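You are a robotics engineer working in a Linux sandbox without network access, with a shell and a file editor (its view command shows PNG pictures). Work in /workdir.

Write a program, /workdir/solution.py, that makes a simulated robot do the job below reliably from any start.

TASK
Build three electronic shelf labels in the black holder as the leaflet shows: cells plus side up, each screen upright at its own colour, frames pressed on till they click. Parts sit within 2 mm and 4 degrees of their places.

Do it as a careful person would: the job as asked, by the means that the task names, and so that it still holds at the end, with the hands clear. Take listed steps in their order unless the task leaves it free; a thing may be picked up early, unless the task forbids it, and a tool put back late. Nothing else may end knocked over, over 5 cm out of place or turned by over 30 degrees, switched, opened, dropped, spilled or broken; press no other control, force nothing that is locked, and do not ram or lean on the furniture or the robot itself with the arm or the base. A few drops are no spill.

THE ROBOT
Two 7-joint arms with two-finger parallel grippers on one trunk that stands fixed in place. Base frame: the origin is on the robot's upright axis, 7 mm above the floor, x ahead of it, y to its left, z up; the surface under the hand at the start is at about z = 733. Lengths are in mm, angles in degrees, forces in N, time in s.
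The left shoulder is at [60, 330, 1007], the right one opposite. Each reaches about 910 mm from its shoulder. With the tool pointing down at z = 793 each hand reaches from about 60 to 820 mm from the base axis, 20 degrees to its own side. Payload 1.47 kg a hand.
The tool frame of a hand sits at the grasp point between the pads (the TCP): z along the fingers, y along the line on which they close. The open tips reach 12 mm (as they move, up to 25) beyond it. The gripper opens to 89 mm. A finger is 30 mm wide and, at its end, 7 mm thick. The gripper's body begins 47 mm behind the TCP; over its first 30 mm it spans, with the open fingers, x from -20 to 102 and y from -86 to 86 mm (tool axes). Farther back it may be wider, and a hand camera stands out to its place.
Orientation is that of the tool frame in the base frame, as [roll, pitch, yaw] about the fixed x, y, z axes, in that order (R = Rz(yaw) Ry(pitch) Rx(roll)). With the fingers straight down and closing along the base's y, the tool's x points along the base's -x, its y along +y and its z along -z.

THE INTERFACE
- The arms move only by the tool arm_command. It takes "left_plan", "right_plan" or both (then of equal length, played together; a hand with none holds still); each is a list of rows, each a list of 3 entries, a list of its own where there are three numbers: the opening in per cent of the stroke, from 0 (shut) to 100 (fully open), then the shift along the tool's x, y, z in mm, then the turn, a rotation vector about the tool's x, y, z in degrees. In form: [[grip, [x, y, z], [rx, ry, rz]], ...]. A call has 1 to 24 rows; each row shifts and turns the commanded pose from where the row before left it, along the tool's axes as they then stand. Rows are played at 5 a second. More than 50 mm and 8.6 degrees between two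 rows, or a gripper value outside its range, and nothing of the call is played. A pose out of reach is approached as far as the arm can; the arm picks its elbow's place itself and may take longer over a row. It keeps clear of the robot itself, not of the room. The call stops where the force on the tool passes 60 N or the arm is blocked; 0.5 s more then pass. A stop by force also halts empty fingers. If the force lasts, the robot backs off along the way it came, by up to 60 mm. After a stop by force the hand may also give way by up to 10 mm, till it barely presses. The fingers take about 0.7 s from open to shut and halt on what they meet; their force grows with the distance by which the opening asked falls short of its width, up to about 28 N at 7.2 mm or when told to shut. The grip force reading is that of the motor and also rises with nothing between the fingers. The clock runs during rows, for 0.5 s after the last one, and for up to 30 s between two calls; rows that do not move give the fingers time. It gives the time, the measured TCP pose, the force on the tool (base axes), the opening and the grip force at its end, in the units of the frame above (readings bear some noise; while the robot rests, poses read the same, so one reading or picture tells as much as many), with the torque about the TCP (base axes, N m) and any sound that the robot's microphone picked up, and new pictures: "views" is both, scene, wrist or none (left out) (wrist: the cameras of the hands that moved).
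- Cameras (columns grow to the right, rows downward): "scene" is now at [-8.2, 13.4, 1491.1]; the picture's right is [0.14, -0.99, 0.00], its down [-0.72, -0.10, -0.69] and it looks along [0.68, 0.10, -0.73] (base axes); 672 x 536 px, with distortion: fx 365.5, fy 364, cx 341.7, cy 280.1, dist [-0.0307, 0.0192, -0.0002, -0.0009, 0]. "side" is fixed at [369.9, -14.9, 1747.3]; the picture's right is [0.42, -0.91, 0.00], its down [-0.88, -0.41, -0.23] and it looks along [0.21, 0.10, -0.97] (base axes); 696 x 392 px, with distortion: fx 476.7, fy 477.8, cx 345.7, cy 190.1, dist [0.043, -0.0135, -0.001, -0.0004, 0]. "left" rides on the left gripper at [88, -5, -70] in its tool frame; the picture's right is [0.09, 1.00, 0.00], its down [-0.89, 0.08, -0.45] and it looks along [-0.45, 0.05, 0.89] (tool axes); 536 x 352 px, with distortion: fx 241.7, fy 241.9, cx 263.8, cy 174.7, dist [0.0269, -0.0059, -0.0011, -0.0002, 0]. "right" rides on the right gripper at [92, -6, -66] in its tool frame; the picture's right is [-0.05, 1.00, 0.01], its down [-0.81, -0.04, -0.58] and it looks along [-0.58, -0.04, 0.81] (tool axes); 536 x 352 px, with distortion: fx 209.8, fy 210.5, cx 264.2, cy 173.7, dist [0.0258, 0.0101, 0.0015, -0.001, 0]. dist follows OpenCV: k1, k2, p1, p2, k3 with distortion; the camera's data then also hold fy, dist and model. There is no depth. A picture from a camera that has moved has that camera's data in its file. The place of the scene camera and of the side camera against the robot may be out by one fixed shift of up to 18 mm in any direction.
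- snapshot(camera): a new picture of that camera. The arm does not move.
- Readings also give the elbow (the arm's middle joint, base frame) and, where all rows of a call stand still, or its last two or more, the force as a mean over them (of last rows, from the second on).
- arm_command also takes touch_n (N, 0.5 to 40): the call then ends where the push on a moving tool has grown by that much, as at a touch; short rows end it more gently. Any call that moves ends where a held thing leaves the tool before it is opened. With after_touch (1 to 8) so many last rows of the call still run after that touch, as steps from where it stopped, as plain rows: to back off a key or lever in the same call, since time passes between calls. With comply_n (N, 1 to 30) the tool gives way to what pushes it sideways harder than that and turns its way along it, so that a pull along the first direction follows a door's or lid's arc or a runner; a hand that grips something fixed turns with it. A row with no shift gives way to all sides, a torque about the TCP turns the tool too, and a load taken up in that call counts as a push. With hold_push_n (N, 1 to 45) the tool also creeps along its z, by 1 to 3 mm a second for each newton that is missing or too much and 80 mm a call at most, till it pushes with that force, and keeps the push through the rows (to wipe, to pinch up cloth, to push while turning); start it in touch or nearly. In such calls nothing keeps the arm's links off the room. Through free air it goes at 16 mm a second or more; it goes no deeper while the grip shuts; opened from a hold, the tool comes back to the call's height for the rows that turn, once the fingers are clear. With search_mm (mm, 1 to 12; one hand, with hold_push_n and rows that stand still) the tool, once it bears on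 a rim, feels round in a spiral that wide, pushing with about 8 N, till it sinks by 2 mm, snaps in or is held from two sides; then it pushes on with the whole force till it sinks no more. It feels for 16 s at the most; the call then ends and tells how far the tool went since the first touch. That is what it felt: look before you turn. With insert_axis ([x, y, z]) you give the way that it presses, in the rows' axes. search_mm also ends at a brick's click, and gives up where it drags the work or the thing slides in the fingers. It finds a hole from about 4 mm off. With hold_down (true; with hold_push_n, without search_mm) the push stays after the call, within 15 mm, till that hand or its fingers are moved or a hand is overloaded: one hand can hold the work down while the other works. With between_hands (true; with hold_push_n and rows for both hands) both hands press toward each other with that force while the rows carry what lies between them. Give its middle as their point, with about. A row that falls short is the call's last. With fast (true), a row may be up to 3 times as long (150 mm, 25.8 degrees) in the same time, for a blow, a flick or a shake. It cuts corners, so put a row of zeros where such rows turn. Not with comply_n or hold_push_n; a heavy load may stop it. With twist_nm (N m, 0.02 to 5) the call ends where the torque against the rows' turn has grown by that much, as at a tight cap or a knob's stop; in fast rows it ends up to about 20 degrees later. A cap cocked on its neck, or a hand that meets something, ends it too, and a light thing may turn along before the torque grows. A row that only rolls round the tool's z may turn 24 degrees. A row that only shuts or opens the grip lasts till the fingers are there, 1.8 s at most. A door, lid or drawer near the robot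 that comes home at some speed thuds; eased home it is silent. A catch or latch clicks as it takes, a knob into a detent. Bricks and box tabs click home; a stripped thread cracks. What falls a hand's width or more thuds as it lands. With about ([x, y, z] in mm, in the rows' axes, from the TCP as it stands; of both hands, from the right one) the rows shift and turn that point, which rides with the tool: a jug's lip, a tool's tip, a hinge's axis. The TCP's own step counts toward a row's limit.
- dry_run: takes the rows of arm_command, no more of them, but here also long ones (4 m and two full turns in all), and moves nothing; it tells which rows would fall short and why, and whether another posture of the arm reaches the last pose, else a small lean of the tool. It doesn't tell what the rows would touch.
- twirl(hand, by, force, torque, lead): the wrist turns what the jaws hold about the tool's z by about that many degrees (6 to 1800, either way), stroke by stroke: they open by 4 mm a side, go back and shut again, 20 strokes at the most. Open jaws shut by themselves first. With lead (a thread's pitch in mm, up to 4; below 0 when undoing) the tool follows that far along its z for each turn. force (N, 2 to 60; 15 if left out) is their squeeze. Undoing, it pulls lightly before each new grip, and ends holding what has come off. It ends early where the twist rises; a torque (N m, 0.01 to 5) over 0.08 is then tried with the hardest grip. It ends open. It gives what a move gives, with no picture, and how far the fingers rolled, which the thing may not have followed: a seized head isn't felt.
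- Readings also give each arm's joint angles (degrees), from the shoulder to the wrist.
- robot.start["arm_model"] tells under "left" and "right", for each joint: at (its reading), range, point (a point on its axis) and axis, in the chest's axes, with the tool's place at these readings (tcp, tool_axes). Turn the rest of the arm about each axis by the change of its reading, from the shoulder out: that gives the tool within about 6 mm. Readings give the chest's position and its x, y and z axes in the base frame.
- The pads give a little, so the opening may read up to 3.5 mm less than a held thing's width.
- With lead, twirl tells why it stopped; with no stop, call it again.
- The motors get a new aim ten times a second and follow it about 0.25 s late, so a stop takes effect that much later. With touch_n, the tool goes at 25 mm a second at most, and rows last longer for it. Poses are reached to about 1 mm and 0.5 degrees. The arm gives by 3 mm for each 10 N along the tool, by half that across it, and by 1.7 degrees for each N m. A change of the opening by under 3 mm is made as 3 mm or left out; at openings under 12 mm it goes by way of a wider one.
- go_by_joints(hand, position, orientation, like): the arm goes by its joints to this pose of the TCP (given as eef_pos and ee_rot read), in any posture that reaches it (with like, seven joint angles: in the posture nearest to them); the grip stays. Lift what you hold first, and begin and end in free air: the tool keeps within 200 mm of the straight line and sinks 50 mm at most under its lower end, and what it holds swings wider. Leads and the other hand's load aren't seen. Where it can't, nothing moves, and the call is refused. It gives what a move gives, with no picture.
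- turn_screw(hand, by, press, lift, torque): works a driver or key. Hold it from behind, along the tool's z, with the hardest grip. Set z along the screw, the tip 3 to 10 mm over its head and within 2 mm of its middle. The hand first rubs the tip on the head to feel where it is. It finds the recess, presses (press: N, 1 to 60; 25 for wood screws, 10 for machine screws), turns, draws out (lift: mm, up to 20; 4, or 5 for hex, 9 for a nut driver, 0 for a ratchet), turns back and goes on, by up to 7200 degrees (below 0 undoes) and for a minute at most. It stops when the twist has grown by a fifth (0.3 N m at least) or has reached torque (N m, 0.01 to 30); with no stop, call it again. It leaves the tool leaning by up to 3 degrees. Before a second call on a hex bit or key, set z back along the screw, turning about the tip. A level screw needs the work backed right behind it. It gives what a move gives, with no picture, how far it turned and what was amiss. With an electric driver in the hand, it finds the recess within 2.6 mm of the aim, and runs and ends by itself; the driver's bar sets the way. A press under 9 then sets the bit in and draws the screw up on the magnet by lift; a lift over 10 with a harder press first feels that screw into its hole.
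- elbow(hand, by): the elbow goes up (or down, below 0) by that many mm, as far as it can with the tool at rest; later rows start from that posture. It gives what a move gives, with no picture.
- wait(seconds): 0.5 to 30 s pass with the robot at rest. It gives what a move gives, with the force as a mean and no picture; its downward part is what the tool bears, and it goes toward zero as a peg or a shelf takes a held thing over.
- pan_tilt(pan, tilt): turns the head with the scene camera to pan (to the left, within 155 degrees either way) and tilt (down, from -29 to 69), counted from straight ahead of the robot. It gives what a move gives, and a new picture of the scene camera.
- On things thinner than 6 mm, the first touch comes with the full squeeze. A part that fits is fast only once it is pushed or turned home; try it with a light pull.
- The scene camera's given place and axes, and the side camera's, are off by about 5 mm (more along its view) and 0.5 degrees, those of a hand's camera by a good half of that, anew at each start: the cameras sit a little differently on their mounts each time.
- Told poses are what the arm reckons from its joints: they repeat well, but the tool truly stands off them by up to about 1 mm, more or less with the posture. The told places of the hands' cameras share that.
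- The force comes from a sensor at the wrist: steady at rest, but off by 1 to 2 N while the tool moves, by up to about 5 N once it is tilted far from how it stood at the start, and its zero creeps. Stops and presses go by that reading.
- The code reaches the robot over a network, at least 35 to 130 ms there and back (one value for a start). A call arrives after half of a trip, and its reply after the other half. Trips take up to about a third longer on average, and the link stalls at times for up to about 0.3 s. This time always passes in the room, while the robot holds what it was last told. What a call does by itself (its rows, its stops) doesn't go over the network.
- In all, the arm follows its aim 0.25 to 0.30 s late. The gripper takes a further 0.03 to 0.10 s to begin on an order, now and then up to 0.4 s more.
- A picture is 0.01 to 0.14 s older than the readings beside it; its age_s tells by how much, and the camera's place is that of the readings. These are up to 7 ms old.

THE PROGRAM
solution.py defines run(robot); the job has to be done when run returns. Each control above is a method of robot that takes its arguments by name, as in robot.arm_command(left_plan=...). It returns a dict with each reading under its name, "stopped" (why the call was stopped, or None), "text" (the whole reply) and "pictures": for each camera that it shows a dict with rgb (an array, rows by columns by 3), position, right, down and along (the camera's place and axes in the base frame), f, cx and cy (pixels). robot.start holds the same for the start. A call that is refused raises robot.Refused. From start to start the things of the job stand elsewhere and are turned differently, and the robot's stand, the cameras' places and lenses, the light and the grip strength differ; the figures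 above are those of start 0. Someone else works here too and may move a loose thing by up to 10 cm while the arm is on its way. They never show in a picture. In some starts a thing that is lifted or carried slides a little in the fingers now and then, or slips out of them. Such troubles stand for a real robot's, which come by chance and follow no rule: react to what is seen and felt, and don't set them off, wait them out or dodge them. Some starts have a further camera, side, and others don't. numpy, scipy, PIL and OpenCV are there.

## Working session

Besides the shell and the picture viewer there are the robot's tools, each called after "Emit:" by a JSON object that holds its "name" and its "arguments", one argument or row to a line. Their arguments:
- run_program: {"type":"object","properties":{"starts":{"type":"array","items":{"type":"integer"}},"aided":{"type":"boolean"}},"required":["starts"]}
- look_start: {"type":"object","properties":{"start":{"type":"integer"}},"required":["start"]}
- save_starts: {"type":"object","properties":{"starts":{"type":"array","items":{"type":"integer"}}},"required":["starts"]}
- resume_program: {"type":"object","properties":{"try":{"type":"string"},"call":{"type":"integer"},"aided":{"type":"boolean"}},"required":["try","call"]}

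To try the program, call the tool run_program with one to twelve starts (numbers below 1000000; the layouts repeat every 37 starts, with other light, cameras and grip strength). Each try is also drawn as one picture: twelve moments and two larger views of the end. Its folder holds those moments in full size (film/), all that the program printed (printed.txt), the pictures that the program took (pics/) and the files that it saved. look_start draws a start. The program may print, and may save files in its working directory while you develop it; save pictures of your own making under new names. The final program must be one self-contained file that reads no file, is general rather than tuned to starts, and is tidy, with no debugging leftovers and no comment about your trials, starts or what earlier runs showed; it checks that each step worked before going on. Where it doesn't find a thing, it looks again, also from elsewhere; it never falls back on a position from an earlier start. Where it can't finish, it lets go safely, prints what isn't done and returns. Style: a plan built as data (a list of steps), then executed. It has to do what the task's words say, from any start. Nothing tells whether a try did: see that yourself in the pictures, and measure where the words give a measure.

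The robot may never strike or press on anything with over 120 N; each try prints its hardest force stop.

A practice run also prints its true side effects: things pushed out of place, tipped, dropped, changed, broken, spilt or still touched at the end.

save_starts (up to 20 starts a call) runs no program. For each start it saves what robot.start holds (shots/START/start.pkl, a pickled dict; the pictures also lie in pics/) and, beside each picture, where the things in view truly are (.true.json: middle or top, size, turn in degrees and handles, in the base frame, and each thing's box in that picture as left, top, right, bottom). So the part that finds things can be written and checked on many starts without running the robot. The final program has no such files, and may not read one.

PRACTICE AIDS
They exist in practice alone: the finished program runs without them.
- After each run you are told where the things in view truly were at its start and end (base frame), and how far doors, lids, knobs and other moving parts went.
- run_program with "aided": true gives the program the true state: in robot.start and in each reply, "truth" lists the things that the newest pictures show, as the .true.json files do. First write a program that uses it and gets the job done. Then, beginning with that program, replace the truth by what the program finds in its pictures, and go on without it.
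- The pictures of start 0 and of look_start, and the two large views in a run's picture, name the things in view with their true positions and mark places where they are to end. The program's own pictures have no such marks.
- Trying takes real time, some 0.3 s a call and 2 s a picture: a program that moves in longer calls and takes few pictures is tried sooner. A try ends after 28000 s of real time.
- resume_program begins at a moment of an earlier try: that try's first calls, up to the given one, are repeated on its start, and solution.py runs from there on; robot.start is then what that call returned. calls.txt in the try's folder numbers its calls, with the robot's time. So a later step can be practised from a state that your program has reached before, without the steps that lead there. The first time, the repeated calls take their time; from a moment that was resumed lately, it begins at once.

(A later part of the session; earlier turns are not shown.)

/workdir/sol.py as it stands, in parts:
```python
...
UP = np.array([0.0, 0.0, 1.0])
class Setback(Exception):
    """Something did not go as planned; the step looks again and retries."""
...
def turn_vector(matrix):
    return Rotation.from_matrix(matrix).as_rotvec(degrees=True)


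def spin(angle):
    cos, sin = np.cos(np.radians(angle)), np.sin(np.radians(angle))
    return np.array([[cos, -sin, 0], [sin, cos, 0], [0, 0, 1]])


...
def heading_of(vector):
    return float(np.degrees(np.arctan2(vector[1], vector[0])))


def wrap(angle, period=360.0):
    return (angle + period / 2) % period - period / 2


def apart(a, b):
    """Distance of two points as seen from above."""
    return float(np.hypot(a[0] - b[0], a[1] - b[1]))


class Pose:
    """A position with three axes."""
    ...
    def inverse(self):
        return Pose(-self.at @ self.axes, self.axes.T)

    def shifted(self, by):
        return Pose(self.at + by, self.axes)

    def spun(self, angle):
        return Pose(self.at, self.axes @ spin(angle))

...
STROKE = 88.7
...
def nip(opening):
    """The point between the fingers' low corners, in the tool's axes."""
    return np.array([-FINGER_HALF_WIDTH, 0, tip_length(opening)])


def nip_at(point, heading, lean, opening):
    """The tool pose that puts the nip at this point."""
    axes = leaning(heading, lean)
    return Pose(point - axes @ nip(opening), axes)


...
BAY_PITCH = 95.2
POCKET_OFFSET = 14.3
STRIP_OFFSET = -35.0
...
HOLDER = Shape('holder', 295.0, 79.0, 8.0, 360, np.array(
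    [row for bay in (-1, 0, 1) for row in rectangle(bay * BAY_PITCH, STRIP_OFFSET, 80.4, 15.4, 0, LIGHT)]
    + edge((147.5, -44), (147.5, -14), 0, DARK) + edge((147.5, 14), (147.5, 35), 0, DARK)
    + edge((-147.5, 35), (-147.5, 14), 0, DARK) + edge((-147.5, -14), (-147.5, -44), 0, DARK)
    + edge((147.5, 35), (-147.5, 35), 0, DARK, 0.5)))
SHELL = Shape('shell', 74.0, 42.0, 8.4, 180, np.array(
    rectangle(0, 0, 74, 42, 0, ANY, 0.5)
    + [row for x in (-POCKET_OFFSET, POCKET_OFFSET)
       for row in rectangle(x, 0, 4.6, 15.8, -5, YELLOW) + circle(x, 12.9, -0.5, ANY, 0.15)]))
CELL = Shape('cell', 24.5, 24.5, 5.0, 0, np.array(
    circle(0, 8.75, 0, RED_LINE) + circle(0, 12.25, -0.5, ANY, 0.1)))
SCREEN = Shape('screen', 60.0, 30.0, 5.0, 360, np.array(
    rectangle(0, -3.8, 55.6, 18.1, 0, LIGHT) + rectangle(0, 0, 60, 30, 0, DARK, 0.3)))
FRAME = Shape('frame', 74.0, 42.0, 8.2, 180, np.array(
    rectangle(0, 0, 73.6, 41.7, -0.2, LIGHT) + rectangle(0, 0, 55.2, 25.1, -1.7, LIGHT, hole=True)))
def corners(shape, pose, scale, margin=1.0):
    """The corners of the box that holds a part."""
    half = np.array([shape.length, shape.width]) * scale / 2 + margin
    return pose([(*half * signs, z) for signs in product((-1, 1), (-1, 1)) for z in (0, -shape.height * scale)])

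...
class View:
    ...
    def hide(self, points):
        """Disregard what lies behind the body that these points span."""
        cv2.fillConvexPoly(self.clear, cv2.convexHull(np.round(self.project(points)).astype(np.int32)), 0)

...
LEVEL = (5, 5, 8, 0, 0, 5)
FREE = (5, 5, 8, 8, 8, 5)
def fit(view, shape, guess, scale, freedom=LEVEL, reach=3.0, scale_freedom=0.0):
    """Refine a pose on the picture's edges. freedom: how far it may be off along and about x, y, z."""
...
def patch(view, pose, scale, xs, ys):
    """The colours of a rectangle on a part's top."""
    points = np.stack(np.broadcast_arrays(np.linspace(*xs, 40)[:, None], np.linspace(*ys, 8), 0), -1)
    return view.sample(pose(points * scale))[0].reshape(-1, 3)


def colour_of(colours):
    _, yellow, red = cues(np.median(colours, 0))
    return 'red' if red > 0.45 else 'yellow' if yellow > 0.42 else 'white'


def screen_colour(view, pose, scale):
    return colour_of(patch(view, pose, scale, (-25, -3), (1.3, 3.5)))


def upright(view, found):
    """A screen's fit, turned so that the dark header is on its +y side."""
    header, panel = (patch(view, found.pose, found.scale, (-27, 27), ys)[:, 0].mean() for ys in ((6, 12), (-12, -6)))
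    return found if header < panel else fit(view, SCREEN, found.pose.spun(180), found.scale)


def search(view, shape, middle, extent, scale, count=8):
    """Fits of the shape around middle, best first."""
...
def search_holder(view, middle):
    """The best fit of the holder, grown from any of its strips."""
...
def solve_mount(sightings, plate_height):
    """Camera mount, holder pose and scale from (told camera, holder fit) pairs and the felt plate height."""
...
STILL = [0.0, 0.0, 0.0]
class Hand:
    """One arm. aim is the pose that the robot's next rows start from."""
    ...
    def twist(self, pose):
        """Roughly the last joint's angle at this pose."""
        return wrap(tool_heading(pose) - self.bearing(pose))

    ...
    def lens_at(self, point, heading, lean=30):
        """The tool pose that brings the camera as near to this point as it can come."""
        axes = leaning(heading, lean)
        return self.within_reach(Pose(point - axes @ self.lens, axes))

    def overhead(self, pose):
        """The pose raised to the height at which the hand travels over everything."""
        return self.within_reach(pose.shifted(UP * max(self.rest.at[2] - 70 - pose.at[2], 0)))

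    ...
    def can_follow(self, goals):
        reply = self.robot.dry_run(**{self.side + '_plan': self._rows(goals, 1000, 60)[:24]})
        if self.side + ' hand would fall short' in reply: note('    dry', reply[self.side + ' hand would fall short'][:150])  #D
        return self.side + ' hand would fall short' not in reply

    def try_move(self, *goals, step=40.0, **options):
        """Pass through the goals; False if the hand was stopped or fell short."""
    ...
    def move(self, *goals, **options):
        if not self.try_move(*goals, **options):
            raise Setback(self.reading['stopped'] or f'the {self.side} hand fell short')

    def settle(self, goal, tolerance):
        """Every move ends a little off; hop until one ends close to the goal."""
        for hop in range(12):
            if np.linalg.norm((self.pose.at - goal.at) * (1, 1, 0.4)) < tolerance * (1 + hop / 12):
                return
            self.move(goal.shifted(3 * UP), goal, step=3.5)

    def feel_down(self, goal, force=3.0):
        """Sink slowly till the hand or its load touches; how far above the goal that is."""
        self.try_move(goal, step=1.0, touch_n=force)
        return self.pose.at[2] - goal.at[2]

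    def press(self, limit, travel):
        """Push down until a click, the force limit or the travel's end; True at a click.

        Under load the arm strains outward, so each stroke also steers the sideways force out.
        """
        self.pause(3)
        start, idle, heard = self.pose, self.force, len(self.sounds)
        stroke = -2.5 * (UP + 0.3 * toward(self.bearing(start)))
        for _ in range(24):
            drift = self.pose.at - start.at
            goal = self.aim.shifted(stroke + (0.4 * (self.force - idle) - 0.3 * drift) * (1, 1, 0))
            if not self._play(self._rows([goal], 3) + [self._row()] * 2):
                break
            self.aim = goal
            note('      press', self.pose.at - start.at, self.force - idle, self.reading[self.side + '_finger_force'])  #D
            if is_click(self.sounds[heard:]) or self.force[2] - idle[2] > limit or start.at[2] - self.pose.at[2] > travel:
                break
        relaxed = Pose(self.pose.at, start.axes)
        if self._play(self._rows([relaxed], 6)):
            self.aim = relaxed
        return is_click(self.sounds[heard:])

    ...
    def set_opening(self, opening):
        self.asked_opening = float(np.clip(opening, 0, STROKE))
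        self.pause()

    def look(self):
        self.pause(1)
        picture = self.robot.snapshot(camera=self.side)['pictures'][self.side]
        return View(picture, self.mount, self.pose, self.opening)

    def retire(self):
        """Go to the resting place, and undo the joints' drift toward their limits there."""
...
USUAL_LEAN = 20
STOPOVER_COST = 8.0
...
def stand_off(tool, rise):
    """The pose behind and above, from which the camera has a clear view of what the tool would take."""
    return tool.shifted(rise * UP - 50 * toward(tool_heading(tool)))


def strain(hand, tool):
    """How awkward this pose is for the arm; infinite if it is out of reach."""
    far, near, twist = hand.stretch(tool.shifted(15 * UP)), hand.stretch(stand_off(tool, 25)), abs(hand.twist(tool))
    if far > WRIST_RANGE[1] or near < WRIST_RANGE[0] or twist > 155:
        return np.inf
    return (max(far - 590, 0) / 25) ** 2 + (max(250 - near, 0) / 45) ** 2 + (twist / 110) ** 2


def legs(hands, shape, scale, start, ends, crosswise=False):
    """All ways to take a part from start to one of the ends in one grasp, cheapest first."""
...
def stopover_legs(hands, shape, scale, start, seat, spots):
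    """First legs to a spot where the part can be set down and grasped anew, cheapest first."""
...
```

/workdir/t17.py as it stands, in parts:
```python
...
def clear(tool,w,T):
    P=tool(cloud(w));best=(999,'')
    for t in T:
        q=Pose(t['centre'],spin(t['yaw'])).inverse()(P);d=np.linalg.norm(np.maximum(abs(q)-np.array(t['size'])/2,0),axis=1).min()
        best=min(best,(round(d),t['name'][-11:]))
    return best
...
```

```bash
cd /workdir && cat > src/f_bench.py <<'E'


# ---------------------------------------------------------------- what lies where

Seat = namedtuple('Seat', 'kind bay pocket')
Part = namedtuple('Part', 'pose colour quality')
SHAPES = {shape.name: shape for shape in (SHELL, CELL, SCREEN, FRAME)}
SEAT_HEIGHT = {'shell': 8.4, 'cell': 9.0, 'screen': 14.6, 'frame': 17.2}
RIM_HEIGHT = 12.0
STAND_HEIGHT = 12.0
BAYS = (-1, 0, 1)
LIKELY, SURE = 0.58, 0.7


class Bench:
    """The holder, the loose parts and the hands that have been measured against the holder."""

    def __init__(self, robot):
        self.hands = [Hand(robot, side) for side in ('left', 'right')]
        self.ready = []
        self.holder, self.scale = None, 1.0
        self.colours = {}
        self.overview = []
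        self.loose = {kind: [] for kind in SHAPES}
        self.filled = set()
        self.free_spots = []

    @property
    def table_height(self):
        return self.holder.at[2] - HOLDER.height * self.scale

    def seat_pose(self, seat, holder=None):
        place = np.array([seat.bay * BAY_PITCH + seat.pocket * POCKET_OFFSET, 0, SEAT_HEIGHT[seat.kind]])
        return (holder or self.holder) @ Pose(place * self.scale)

    def clear_hands(self):
        for hand in self.hands:
            if np.linalg.norm(hand.pose.at - hand.rest.at) > 5:
                hand.retire()

    def find_holder(self):
        """Look down from several places until the holder shows from two of them alike."""
        left, right = self.hands
        for x, (hand, y) in product((610, 480, 740), ((right, -130), (right, -450), (left, 150), (left, 480))):
            sightings = []
            for shift in (0, 110):
                hand.move(hand.lens_at(np.array([x, y + shift * hand.outward, 1130]), 0))
                view = hand.look()
                found = search_holder(view, view.camera.at - 385 * UP)
                if found is None or found.support < 0.55:
                    break
                sightings.append((view.told, found))
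            else:
                if apart(sightings[0][1].pose.at, found.pose.at) < 30:
                    _, self.holder, self.scale = solve_mount(sightings, None)
                    note('holder', self.holder.at, self.holder.yaw, self.scale, [s.support for _, s in sightings])  #D
                    strips = {bay: found.pose @ Pose((bay * BAY_PITCH * found.scale, STRIP_OFFSET * found.scale, 0))
                              for bay in BAYS}
                    self.colours = {bay: colour_of(patch(view, pose, found.scale, (-38, 38), (-6, 6)))
                                    for bay, pose in strips.items()}
                    if len(set(self.colours.values())) == len(BAYS):
                        return
            hand.retire()
        raise Setback('the holder is not to be seen')

    def calibrate(self, side):
        """Measure a hand's camera mount, the holder and the parts' scale: by views from all round and one touch."""
        hand = next(hand for hand in self.hands if hand.side == side)
        ahead = self.holder.yaw + 90
        touches = [nip_at(self.holder((bay * BAY_PITCH * self.scale, -5, 0)), ahead, lean, 30)
                   for lean, bay in product((USUAL_LEAN, 30, 40), (0, -1, 1))]
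        touch = min(touches, key=lambda pose: round(min(strain(hand, pose), 99)))
        if np.isinf(strain(hand, touch)):
            return
        hand.set_opening(STROKE)
        sightings = []
        for place, swing, lean in (((0, -60, 340), 0, 30), ((-110, -40, 240), 0, 30), ((110, -40, 240), 0, 30),
                                   ((30, -60, 200), 45, 30), ((-30, -60, 200), -45, 30), ((0, 10, 170), 0, 15)):
            hand.move(hand.lens_at(self.holder(place), ahead + swing, lean))
            view = hand.look()
            found = fit(view, HOLDER, self.holder, self.scale, (8, 8, 8, 0, 2, 3), 9)
            if found.quality > 0.8:
                sightings.append((view.told, found))
        if len(sightings) < 4:
            raise Setback('the holder does not show clearly')
        _, holder, _ = solve_mount(sightings, None)
        touch = touch.shifted(holder.at - self.holder.at)
        hand.set_opening(30)
        hand.move(touch.shifted(40 * UP), touch.shifted(14 * UP))
        if hand.feel_down(touch.shifted(-10 * UP), 2) < 1.5:
            raise Setback('the holder is not to be felt')
        hand.mount, holder, scale = solve_mount(sightings, hand.pose(nip(30))[2] + 0.2)
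        note('cal', side, len(sightings), 'touch', hand.pose.at[2] - touch.at[2], hand.mount, holder.at, holder.yaw, scale * 100)  #D
        self.ready.append(hand)
        share = 1 / len(self.ready)
        self.holder = Pose(self.holder.at + share * (holder.at - self.holder.at),
                           spin(self.holder.yaw + share * wrap(holder.yaw - self.holder.yaw)))
        self.scale += share * (scale - self.scale)

    def survey(self, shift=0):
        """Take pictures of the whole work place; shift varies the viewpoints."""
        self.overview, last = [], None
        for x, y in ((-190, 0), (-170, -190), (0, -170), (170, -190), (190, 0)):
            point = self.holder((x + 40 * shift, y - 30 * shift, 320))
            hand = min(self.ready, key=lambda hand: apart(hand.shoulder, point))
            if hand is not last:
                self.clear_hands()
                hand.set_opening(STROKE)
            last = hand
            if hand.try_move(hand.lens_at(point, self.holder.yaw + 90, 25)):
                self.overview.append(hand.look())
        self.clear_hands()

    def parts_in(self, view, shape, middle, extent):
        """The parts of this shape in a view, other than those already built in."""
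        seated = [self.seat_pose(seat).at for seat in self.filled if seat.kind == shape.name]
        return [Part(found.pose, screen_colour(view, found.pose, self.scale) if shape is SCREEN else None, found.quality)
                for found in search(view, shape, middle, extent, self.scale, 8 + len(seated))
                if found.quality > LIKELY and all(apart(found.pose.at, at) > 8 for at in seated)]

    def remember(self, shape, parts):
        """Add parts to the known ones; of two sightings in one place the clearer one counts."""
        kept = []
        for part in sorted(self.loose[shape.name] + parts, key=lambda part: -part.quality):
            if all(apart(part.pose.at, other.pose.at) > 0.8 * shape.width for other in kept):
                kept.append(part)
        self.loose[shape.name] = kept

    def read_overview(self, shape):
        self.loose[shape.name] = []
        height = self.holder.at[2] + (STAND_HEIGHT if shape.name in ('cell', 'screen') else 0)
        for view in self.overview:
            view.hide(corners(HOLDER, self.holder, self.scale, 3))
            self.remember(shape, self.parts_in(view, shape, np.append(view.camera.at[:2], height), 290))
        note(shape.name, 'seen', [(*p.pose.at[:2].round(), p.colour or '', round(p.quality, 2)) for p in self.loose[shape.name]])  #D
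E
cat > src/g_job.py <<'E'


# ---------------------------------------------------------------- building

CARRY_HEIGHT = 28.0
FINGER_PLAY = 11.0
PRESS_LIMIT = 32.0


class Builder(Bench):
    """Takes parts to their seats and checks them there."""

    def carry_rise(self, tool, width):
        return max(self.holder.at[2] + CARRY_HEIGHT - tool(nip(width))[2], 12)

    def lookout(self, tool, width):
        return stand_off(tool, self.carry_rise(tool, width))

    def start_pose(self, shape, part):
        """A cell is taken with the hand pointing outward, which keeps the wrist over the cleared work place."""
        if shape is CELL:
            return Pose(part.pose.at, spin(heading_of(part.pose.at - self.holder((0, -500, 0))) - 90))
        return part.pose

    def choose_part(self, seat):
        """The loose part for this seat, such that the other open seats are served well too."""
        shape = SHAPES[seat.kind]
        colour = self.colours[seat.bay] if shape is SCREEN else None
        for source in (None, 'overview', 1, -1):
            if source:
                if source != 'overview':
                    self.survey(source)
                    self.stale.clear()
                if shape.name not in self.stale:
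                    self.read_overview(shape)
                    self.stale.add(shape.name)
            parts = [part for part in self.loose[seat.kind] if part.colour == colour]
            if parts:
                break
        else:
            raise Setback('no such part is to be seen')
        others = [other for other in SEATS if other.kind == seat.kind and other != seat and other not in self.filled]
        seats = [seat] + (others[:len(parts) - 1] if colour is None else [])
        costs = [[min([leg.cost for leg in legs(self.ready, shape, self.scale, self.start_pose(shape, part),
                                                [self.seat_pose(other)])] + [2 * STOPOVER_COST])
                  + 200 * max(0.75 - part.quality, 0) for part in parts] for other in seats]
        return parts[linear_sum_assignment(costs)[1][0]]

    def choose_leg(self, seat, part):
        """The cheapest carry that the arm can follow: to the seat, or else to a stopover."""
        shape = SHAPES[seat.kind]
        start, end = self.start_pose(shape, part), self.seat_pose(seat)
        choices = legs(self.ready, shape, self.scale, start, [end])[:8]
        if len(choices) < 8 or choices[0].cost > 3:
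            spots = [np.append(spot, self.table_height + shape.height * self.scale) for spot in self.free_spots]
            choices += stopover_legs(self.ready, shape, self.scale, start, end, [start.at] + spots)[:8]
        for leg in sorted(choices, key=lambda leg: leg.cost):
            take, put = leg.start @ leg.grip, leg.end @ leg.grip
            first, second = self.lookout(take, leg.width), self.lookout(put, leg.width)
            lift = take.shifted(self.carry_rise(take, leg.width) * UP)
            if leg.hand.can_follow([leg.hand.overhead(first), first, take, lift, second, put]):
                note('  leg', leg.hand.side, 'cost', leg.cost, 'lean', 180 - leg.grip.tilt, 'twist', leg.hand.twist(take), leg.start.at, leg.end.at)  #D
                return leg
        raise Setback('the part is out of reach')

    def confirm(self, view, shape, part, pose, freedom=LEVEL):
        """Where the part truly is. If it has gone, look around for it and start over."""
        found = fit(view, shape, pose, self.scale, freedom, 4)
        same = shape is not SCREEN or (upright(view, found) is found
                                       and screen_colour(view, found.pose, self.scale) == part.colour)
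        note('  confirm', found.quality, pose.inverse()(found.pose.at), 'h', found.pose.at[2] - self.holder.at[2])  #D
        if found.quality > SURE and same:
            return Pose(found.pose.at, pose.axes) if shape is CELL else found.pose
        self.remember(shape, [seen for seen in self.parts_in(view, shape, pose.at, 130) if seen.quality > SURE])
        raise Setback('the part is not where it was seen')

    def pick(self, shape, part, leg):
        hand = leg.hand
        lookout = self.lookout(leg.start @ leg.grip, leg.width)
        hand.asked_opening = min(leg.width + FINGER_PLAY, STROKE)
        hand.move(hand.overhead(lookout), lookout)
        pose = self.confirm(hand.look(), shape, part, leg.start)
        take = pose @ leg.grip
        hand.move(take.shifted(self.carry_rise(take, leg.width) * UP))
        hand.move(take.shifted(12 * UP), step=4, touch_n=4)
        pose = self.confirm(hand.look(), shape, part, pose)
        take = pose @ leg.grip
        hand.move(take.shifted(10 * UP), take, step=2, touch_n=3)
        hand.settle(take, 0.6)
        hand.set_opening(0)
        note('  grip', hand.opening - leg.width, hand.reading[hand.side + '_finger_force'], hand.force)  #D
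        if abs(hand.opening - leg.width) > 2.5:
            hand.set_opening(leg.width + FINGER_PLAY)
            raise Setback('the fingers did not catch the part')
        self.held = leg._replace(start=pose)
        hand.move(take.shifted(6 * UP), take.shifted(self.carry_rise(take, leg.width) * UP), step=6)

    def measure_grip(self, view, shape, leg):
        """The tool's pose in the axes of the part as it really sits between the fingers."""
        expected = view.tool @ leg.grip.inverse()
        level = fit(view, shape, expected, self.scale, (2, 3, 1, 0, 0, 2), 4)
        tipped = fit(view, shape, expected, self.scale, (2, 4, 4, 15, 1, 2), 5)
        found = tipped if tipped.quality > level.quality + 0.1 else level
        note('  in hand', level.quality, expected.inverse()(level.pose.at), tipped.quality, expected.inverse()(tipped.pose.at), turn_vector(expected.axes.T @ tipped.pose.axes))  #D
        if found.quality < 0.5:
            raise Setback('the part has shifted in the fingers')
        view.hide(corners(shape, found.pose, self.scale))
        return (Pose(found.pose.at, expected.axes) if shape is CELL else found.pose).inverse() @ view.tool

    def measure_seat(self, view, seat):
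        """The seat as this view shows it; it goes by the shell where that can be seen."""
        found = fit(view, HOLDER, self.holder, self.scale, (2, 2, 1, 0, 0, 0.5))
        holder = found.pose if found.quality > SURE else self.holder
        pose = self.seat_pose(seat, holder)
        note('  holder', found.quality, self.seat_pose(seat).inverse()(pose.at))  #D
        if seat.kind != 'shell':
            bay = self.seat_pose(Seat('shell', seat.bay, 0), holder)
            shell = fit(view, SHELL, bay, self.scale, (0.5, 0.5, 0.2, 0, 0, 0.7), 1.5)
            note('  shell', shell.quality, bay.inverse()(shell.pose.at), shell.pose.yaw - bay.yaw)  #D
            if shell.quality > 0.4:
                pose = shell.pose @ bay.inverse() @ pose
        return pose

    def set_down(self, leg, put):
        """Lower the held part till it rests."""
        hand = leg.hand
        above = put.shifted(8 * UP)
        hand.move(put.shifted(self.carry_rise(put, leg.width) * UP), step=25)
        hand.move(above, step=4, touch_n=4)
        hand.settle(above, 0.35)
        gap = hand.feel_down(put.shifted(-2.5 * UP)) - 2.5
        note('  down', hand.pose.at - put.at, hand.force)  #D
        return gap

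    def let_go(self, leg):
        leg.hand.set_opening(leg.width + 7)
        self.held = None
        leg.hand.move(leg.hand.aim.shifted(self.carry_rise(leg.hand.aim, leg.width) * UP), step=8)

    def place(self, seat, leg):
        shape, hand = SHAPES[seat.kind], leg.hand
        hand.move(self.lookout(leg.end @ leg.grip, leg.width), step=25)
        view = hand.look()
        grip = self.measure_grip(view, shape, leg)
        pose = self.measure_seat(view, seat)
        put = pose.spun(leg.end.yaw - self.holder.yaw) @ grip
        if shape is CELL:
            rim = pose.at[2] + (RIM_HEIGHT - SEAT_HEIGHT['cell']) * self.scale
            put = put.shifted((rim + 0.8 - put(nip(leg.width))[2]) * UP)
            hand.move(put.shifted(self.carry_rise(put, leg.width) * UP), put.shifted(4 * UP), put, step=20)
            hand.settle(put, 0.25)
            note('  over', hand.pose.at - put.at, hand.force)  #D
        else:
            gap = self.set_down(leg, put)
            if shape is FRAME and gap < 3:
                if hand.press(PRESS_LIMIT, 5):
                    self.clicked.add(seat)
        self.let_go(leg)

    def inspect(self, seat, leg):
        """Whether the part sits in its seat."""
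        shape, hand = SHAPES[seat.kind], leg.hand
        hand.move(self.lookout(leg.end @ leg.grip, leg.width))
        view = hand.look()
        pose = self.seat_pose(seat, fit(view, HOLDER, self.holder, self.scale, (2, 2, 1, 0, 0, 0.5)).pose)
        found = fit(view, shape, pose, self.scale, FREE)
        off = pose.inverse() @ found.pose
        note('  SEATED', seat.kind, found.quality, off.at, turn_vector(off.axes))  #D
        return found.quality > SURE and apart(off.at, STILL) < 1.8 and abs(off.at[2]) < 1.7 and off.tilt < 6

    def build_in(self, seat):
        """Bring a part to this seat, by way of stopovers if need be."""
        shape = SHAPES[seat.kind]
        for _ in range(3):
            part = self.choose_part(seat)
            self.loose[seat.kind].remove(part)
            leg = self.choose_leg(seat, part)
            self.pick(shape, part, leg)
            if apart(leg.end.at, self.seat_pose(seat).at) < 1:
                break
            self.set_down(leg, leg.end @ leg.grip)
            self.let_go(leg)
            self.remember(shape, [part._replace(pose=leg.end)])
            self.clear_hands()
        self.place(seat, leg)
        if not self.inspect(seat, leg):
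            note('  NOT SEATED')  #D
        self.filled.add(seat)

    def recover(self):
        leg = self.held
        if leg:
            if abs(leg.hand.opening - leg.width) < 4:
                leg.hand.try_move(leg.hand.aim.shifted(self.carry_rise(leg.hand.aim, leg.width) * UP))
                self.set_down(leg, leg.start @ leg.grip)
            self.let_go(leg)
E
cat > src/h_plan.py <<'E'


# ---------------------------------------------------------------- the plan

Step = namedtuple('Step', 'name action arguments')
SEATS = [Seat(kind, bay, pocket) for kind in ('shell', 'cell', 'screen', 'frame')
         for bay in BAYS for pocket in ((-1, 1) if kind == 'cell' else (0,))]
PLAN = [
    Step('move the hands aside', Builder.clear_hands, ()),
    Step('find the holder', Builder.find_holder, ()),
    Step('measure the left hand against the holder', Builder.calibrate, ('left',)),
    Step('measure the right hand against the holder', Builder.calibrate, ('right',)),
    Step('look over the parts', Builder.survey, ()),
    *(Step(f'fit a {seat.kind} in label {seat.bay + 2}', Builder.build_in, (seat,)) for seat in SEATS),
]
ATTEMPTS = 5


def run(robot):
    builder = Builder(robot)
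    builder.held, builder.stale, builder.clicked = None, set(), set()
    for number, step in enumerate(PLAN):
        for _ in range(ATTEMPTS):
            try:
                note(step.name, max(hand.reading['time_s'] for hand in builder.hands))  #D
                step.action(builder, *step.arguments)
                break
            except (Setback, robot.Refused) as trouble:
                print(f'{step.name}: {trouble}')
                builder.recover()
            finally:
                builder.clear_hands()
        else:
            print('Not done:', '; '.join(later.name for later in PLAN[number:]))
            return
    print('All three labels are built.')
E
cat > src/z_debug.py <<'E'


# ---- development overlay
import pickle, sys, builtins, traceback
np.set_printoptions(precision=2, suppress=True, linewidth=250, legacy='1.25')
_LOG, _VIEWS, _OUT = open('log.txt', 'w'), [], []
def note(*items):
    builtins.print(*['%.2f' % i if isinstance(i, float) else i for i in items], file=_LOG, flush=True)
def print(*items):
    note('>>', *items); _OUT.append(' '.join(map(str, items))[:110])
_look = Hand.look
def _logged_look(self):
    view = _look(self)
    note('  [view %d]' % len(_VIEWS), sys._getframe(1).f_code.co_name, self.reading['time_s'])
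    _VIEWS.append((sys._getframe(1).f_code.co_name, {k: (x.astype(np.uint8) if k in ('rgb', 'clear') else (x.at, x.axes) if isinstance(x, Pose) else x) for k, x in view.__dict__.items()}))
    return view
Hand.look = _logged_look
_run = run
def run(robot):
    try:
        _run(robot)
    except Exception:
        note(traceback.format_exc()); _OUT.append('CRASH ' + traceback.format_exc()[-300:])
    finally:
        pickle.dump(_VIEWS, open('views.pkl', 'wb'))
        builtins.print('\n'.join(_OUT[-8:]))
E
cat > mk.sh <<'E'
cat src/[a-k]_*.py > sol.py
cat sol.py src/z_debug.py > solution.py
printf '\n\ndef note(*a): pass\n' >> sol.py
cat src/[a-k]_*.py | grep -v '#D$' > final.py
E
sh mk.sh; python3 -c "import sol, numpy; print(numpy.__version__)"; df -h . | tail -1; du -sh runs
```

```text
2.3.5
/dev/vda        252G  2.2G   79G   3% /
604M	runs
```

Emit:
{"name": "run_program", "arguments": {
  "starts": [1,4,5]
}}

```text
start 1: the program ran to its end; ended at 722 s after 506 calls; force stops 0; side effects: none; picture: runs/016_start1/film.png
truly, at the start (base frame, mm): label back shell middle [467.0, 227.0, 737.0], turned -125.0 degrees; coin cell middle [570.0, 214.0, 748.0], turned -87.0 degrees; coin cell middle [556.0, -257.0, 748.0], turned 66.0 degrees; white price screen middle [506.0, 105.0, 748.0], turned -101.0 degrees; label back shell middle [430.0, 122.0, 737.0], turned -97.0 degrees; coin cell middle [628.0, 220.0, 748.0], turned 99.0 degrees; coin cell middle [611.0, -261.0, 748.0], turned -84.0 degrees; yellow price screen middle [505.0, -81.0, 748.0], turned 84.0 degrees; label back shell middle [408.0, -18.0, 737.0], turned -128.0 degrees; coin cell middle [673.0, 224.0, 748.0], turned 68.0 degrees; coin cell middle [664.0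, -266.0, 748.0], turned -86.0 degrees; red price screen middle [499.0, 14.0, 748.0], turned 112.0 degrees; label front frame middle [396.0, -135.0, 735.0], turned 84.0 degrees; label front frame middle [368.0, -242.0, 735.0], turned -114.0 degrees; label front frame middle [466.0, -279.0, 735.0], turned -150.0 degrees; cell board middle [623.0, 220.0, 738.0], turned -86.0 degrees
truly, at the end (base frame, mm): label back shell middle [655.0, 101.0, 746.0], turned -95.0 degrees; coin cell middle [648.0, 15.0, 748.0], turned -114.0 degrees; coin cell middle [645.0, -15.0, 747.0], turned 96.0 degrees; white price screen middle [655.0, 102.0, 752.0], turned -95.0 degrees; label back shell middle [646.0, 0.0, 746.0], turned -95.0 degrees; coin cell middle [657.0, 117.0, 747.0], turned 74.0 degrees; coin cell middle [636.0, -117.0, 747.0], turned -54.0 degrees; yellow price screen middle [646.0, 0.0, 753.0], turned -95.0 degrees; label back shell middle [637.0, -102.0, 746.0], turned -95.0 degrees; coin cell middle [654.0, 86.0, 747.0], turned 42.0 degrees; coin cell middle [639.0, -86.0, 747.0], turned -60.0 degrees; red price screen middle [637.0, -102.0, 752.0], turned -95.0 degrees; label front frame middle [637.0, -102.0, 753.0], turned 85.0 degrees; label front frame middle [655.0, 101.0, 753.0], turned -96.0 degrees; label front frame middle [646.0, 0.0, 754.0], turned -95.0 degrees; green header board middle [368.0, -419.0, 772.0], turned -107.0 degrees
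All three labels are built.

start 4: the program ran to its end; ended at 742 s after 556 calls; force stops 0; side effects: none; picture: runs/016_start4/film.png
truly, at the start (base frame, mm): label back shell middle [472.0, 246.0, 750.0], turned -76.0 degrees; coin cell middle [592.0, 230.0, 762.0], turned 129.0 degrees; coin cell middle [726.0, -208.0, 762.0], turned 135.0 degrees; white price screen middle [656.0, 153.0, 763.0], turned -74.0 degrees; label back shell middle [522.0, 144.0, 750.0], turned -95.0 degrees; coin cell middle [634.0, 274.0, 762.0], turned -29.0 degrees; coin cell middle [765.0, -161.0, 762.0], turned 143.0 degrees; yellow price screen middle [662.0, 61.0, 763.0], turned -94.0 degrees; label back shell middle [532.0, 36.0, 750.0], turned -77.0 degrees; coin cell middle [676.0, 312.0, 762.0], turned 139.0 degrees; coin cell middle [801.0, -121.0, 762.0], turned 122.0 degrees; red price screen middle [665.0, -29.0, 763.0], turned -83.0 degrees; label front frame middle [567.0, -53.0, 748.0], turned 9.0 degrees; label front frame middle [571.0, -163.0, 748.0], turned 91.0 degrees; label front frame middle [659.0, -235.0, 748.0], turned 108.0 degrees; cell board middle [634.0, 271.0, 752.0], turned -47.0 degrees
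truly, at the end (base frame, mm): label back shell middle [741.0, 182.0, 759.0], turned -75.0 degrees; coin cell middle [737.0, 196.0, 760.0], turned 103.0 degrees; coin cell middle [787.0, 5.0, 760.0], turned 170.0 degrees; white price screen middle [741.0, 181.0, 765.0], turned -76.0 degrees; label back shell middle [766.0, 87.0, 759.0], turned -75.0 degrees; coin cell middle [745.0, 167.0, 760.0], turned -56.0 degrees; coin cell middle [795.0, -23.0, 760.0], turned 171.0 degrees; yellow price screen middle [766.0, 87.0, 765.0], turned -75.0 degrees; label back shell middle [791.0, -9.0, 759.0], turned -75.0 degrees; coin cell middle [762.0, 101.0, 760.0], turned 113.0 degrees; coin cell middle [770.0, 72.0, 760.0], turned 147.0 degrees; red price screen middle [790.0, -7.0, 766.0], turned -75.0 degrees; label front frame middle [741.0, 182.0, 766.0], turned 105.0 degrees; label front frame middle [766.0, 86.0, 767.0], turned 105.0 degrees; label front frame middle [791.0, -9.0, 768.0], turned 105.0 degrees; folded blue t-shirt middle [579.0, 487.0, 775.0], turned -74.0 degrees
All three labels are built.

start 5: the program ran to its end; ended at 676 s after 475 calls; force stops 0; side effects: none; picture: runs/016_start5/film.png
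truly, at the start (base frame, mm): label back shell middle [460.0, 198.0, 740.0], turned -91.0 degrees; coin cell middle [603.0, 245.0, 751.0], turned -100.0 degrees; coin cell middle [545.0, -228.0, 751.0], turned -74.0 degrees; white price screen middle [590.0, 115.0, 753.0], turned -75.0 degrees; label back shell middle [482.0, -300.0, 740.0], turned -177.0 degrees; coin cell middle [650.0, 247.0, 751.0], turned 85.0 degrees; coin cell middle [599.0, -214.0, 751.0], turned -52.0 degrees; yellow price screen middle [620.0, -77.0, 753.0], turned -74.0 degrees; label back shell middle [495.0, -120.0, 740.0], turned 66.0 degrees; coin cell middle [706.0, 245.0, 751.0], turned -90.0 degrees; coin cell middle [648.0, -205.0, 751.0], turned -66.0 degrees; red price screen middle [598.0, 22.0, 753.0], turned -64.0 degrees; label front frame middle [513.0, -27.0, 738.0], turned 125.0 degrees; label front frame middle [474.0, -221.0, 738.0], turned -85.0 degrees; label front frame middle [494.0, 93.0, 738.0], turned 68.0 degrees; cell board middle [597.0, -218.0, 742.0], turned -79.0 degrees
truly, at the end (base frame, mm): label back shell middle [711.0, -97.0, 748.0], turned -89.0 degrees; coin cell middle [707.0, 78.0, 749.0], turned -134.0 degrees; coin cell middle [708.0, -16.0, 750.0], turned -41.0 degrees; white price screen middle [707.0, 93.0, 754.0], turned -89.0 degrees; label back shell middle [706.0, 93.0, 748.0], turned -89.0 degrees; coin cell middle [706.0, 107.0, 749.0], turned 54.0 degrees; coin cell middle [712.0, -112.0, 749.0], turned -25.0 degrees; yellow price screen middle [708.0, -2.0, 755.0], turned -89.0 degrees; label back shell middle [708.0, -2.0, 748.0], turned 91.0 degrees; coin cell middle [708.0, 13.0, 750.0], turned -115.0 degrees; coin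 cell middle [711.0, -83.0, 749.0], turned -43.0 degrees; red price screen middle [712.0, -98.0, 754.0], turned -89.0 degrees; label front frame middle [708.0, -1.0, 757.0], turned 91.0 degrees; label front frame middle [711.0, -97.0, 756.0], turned -89.0 degrees; label front frame middle [706.0, 93.0, 756.0], turned 91.0 degrees; green header board middle [491.0, -491.0, 775.0], turned -100.0 degrees
fit a frame in label 1: the part is not where it was seen
All three labels are built.
```

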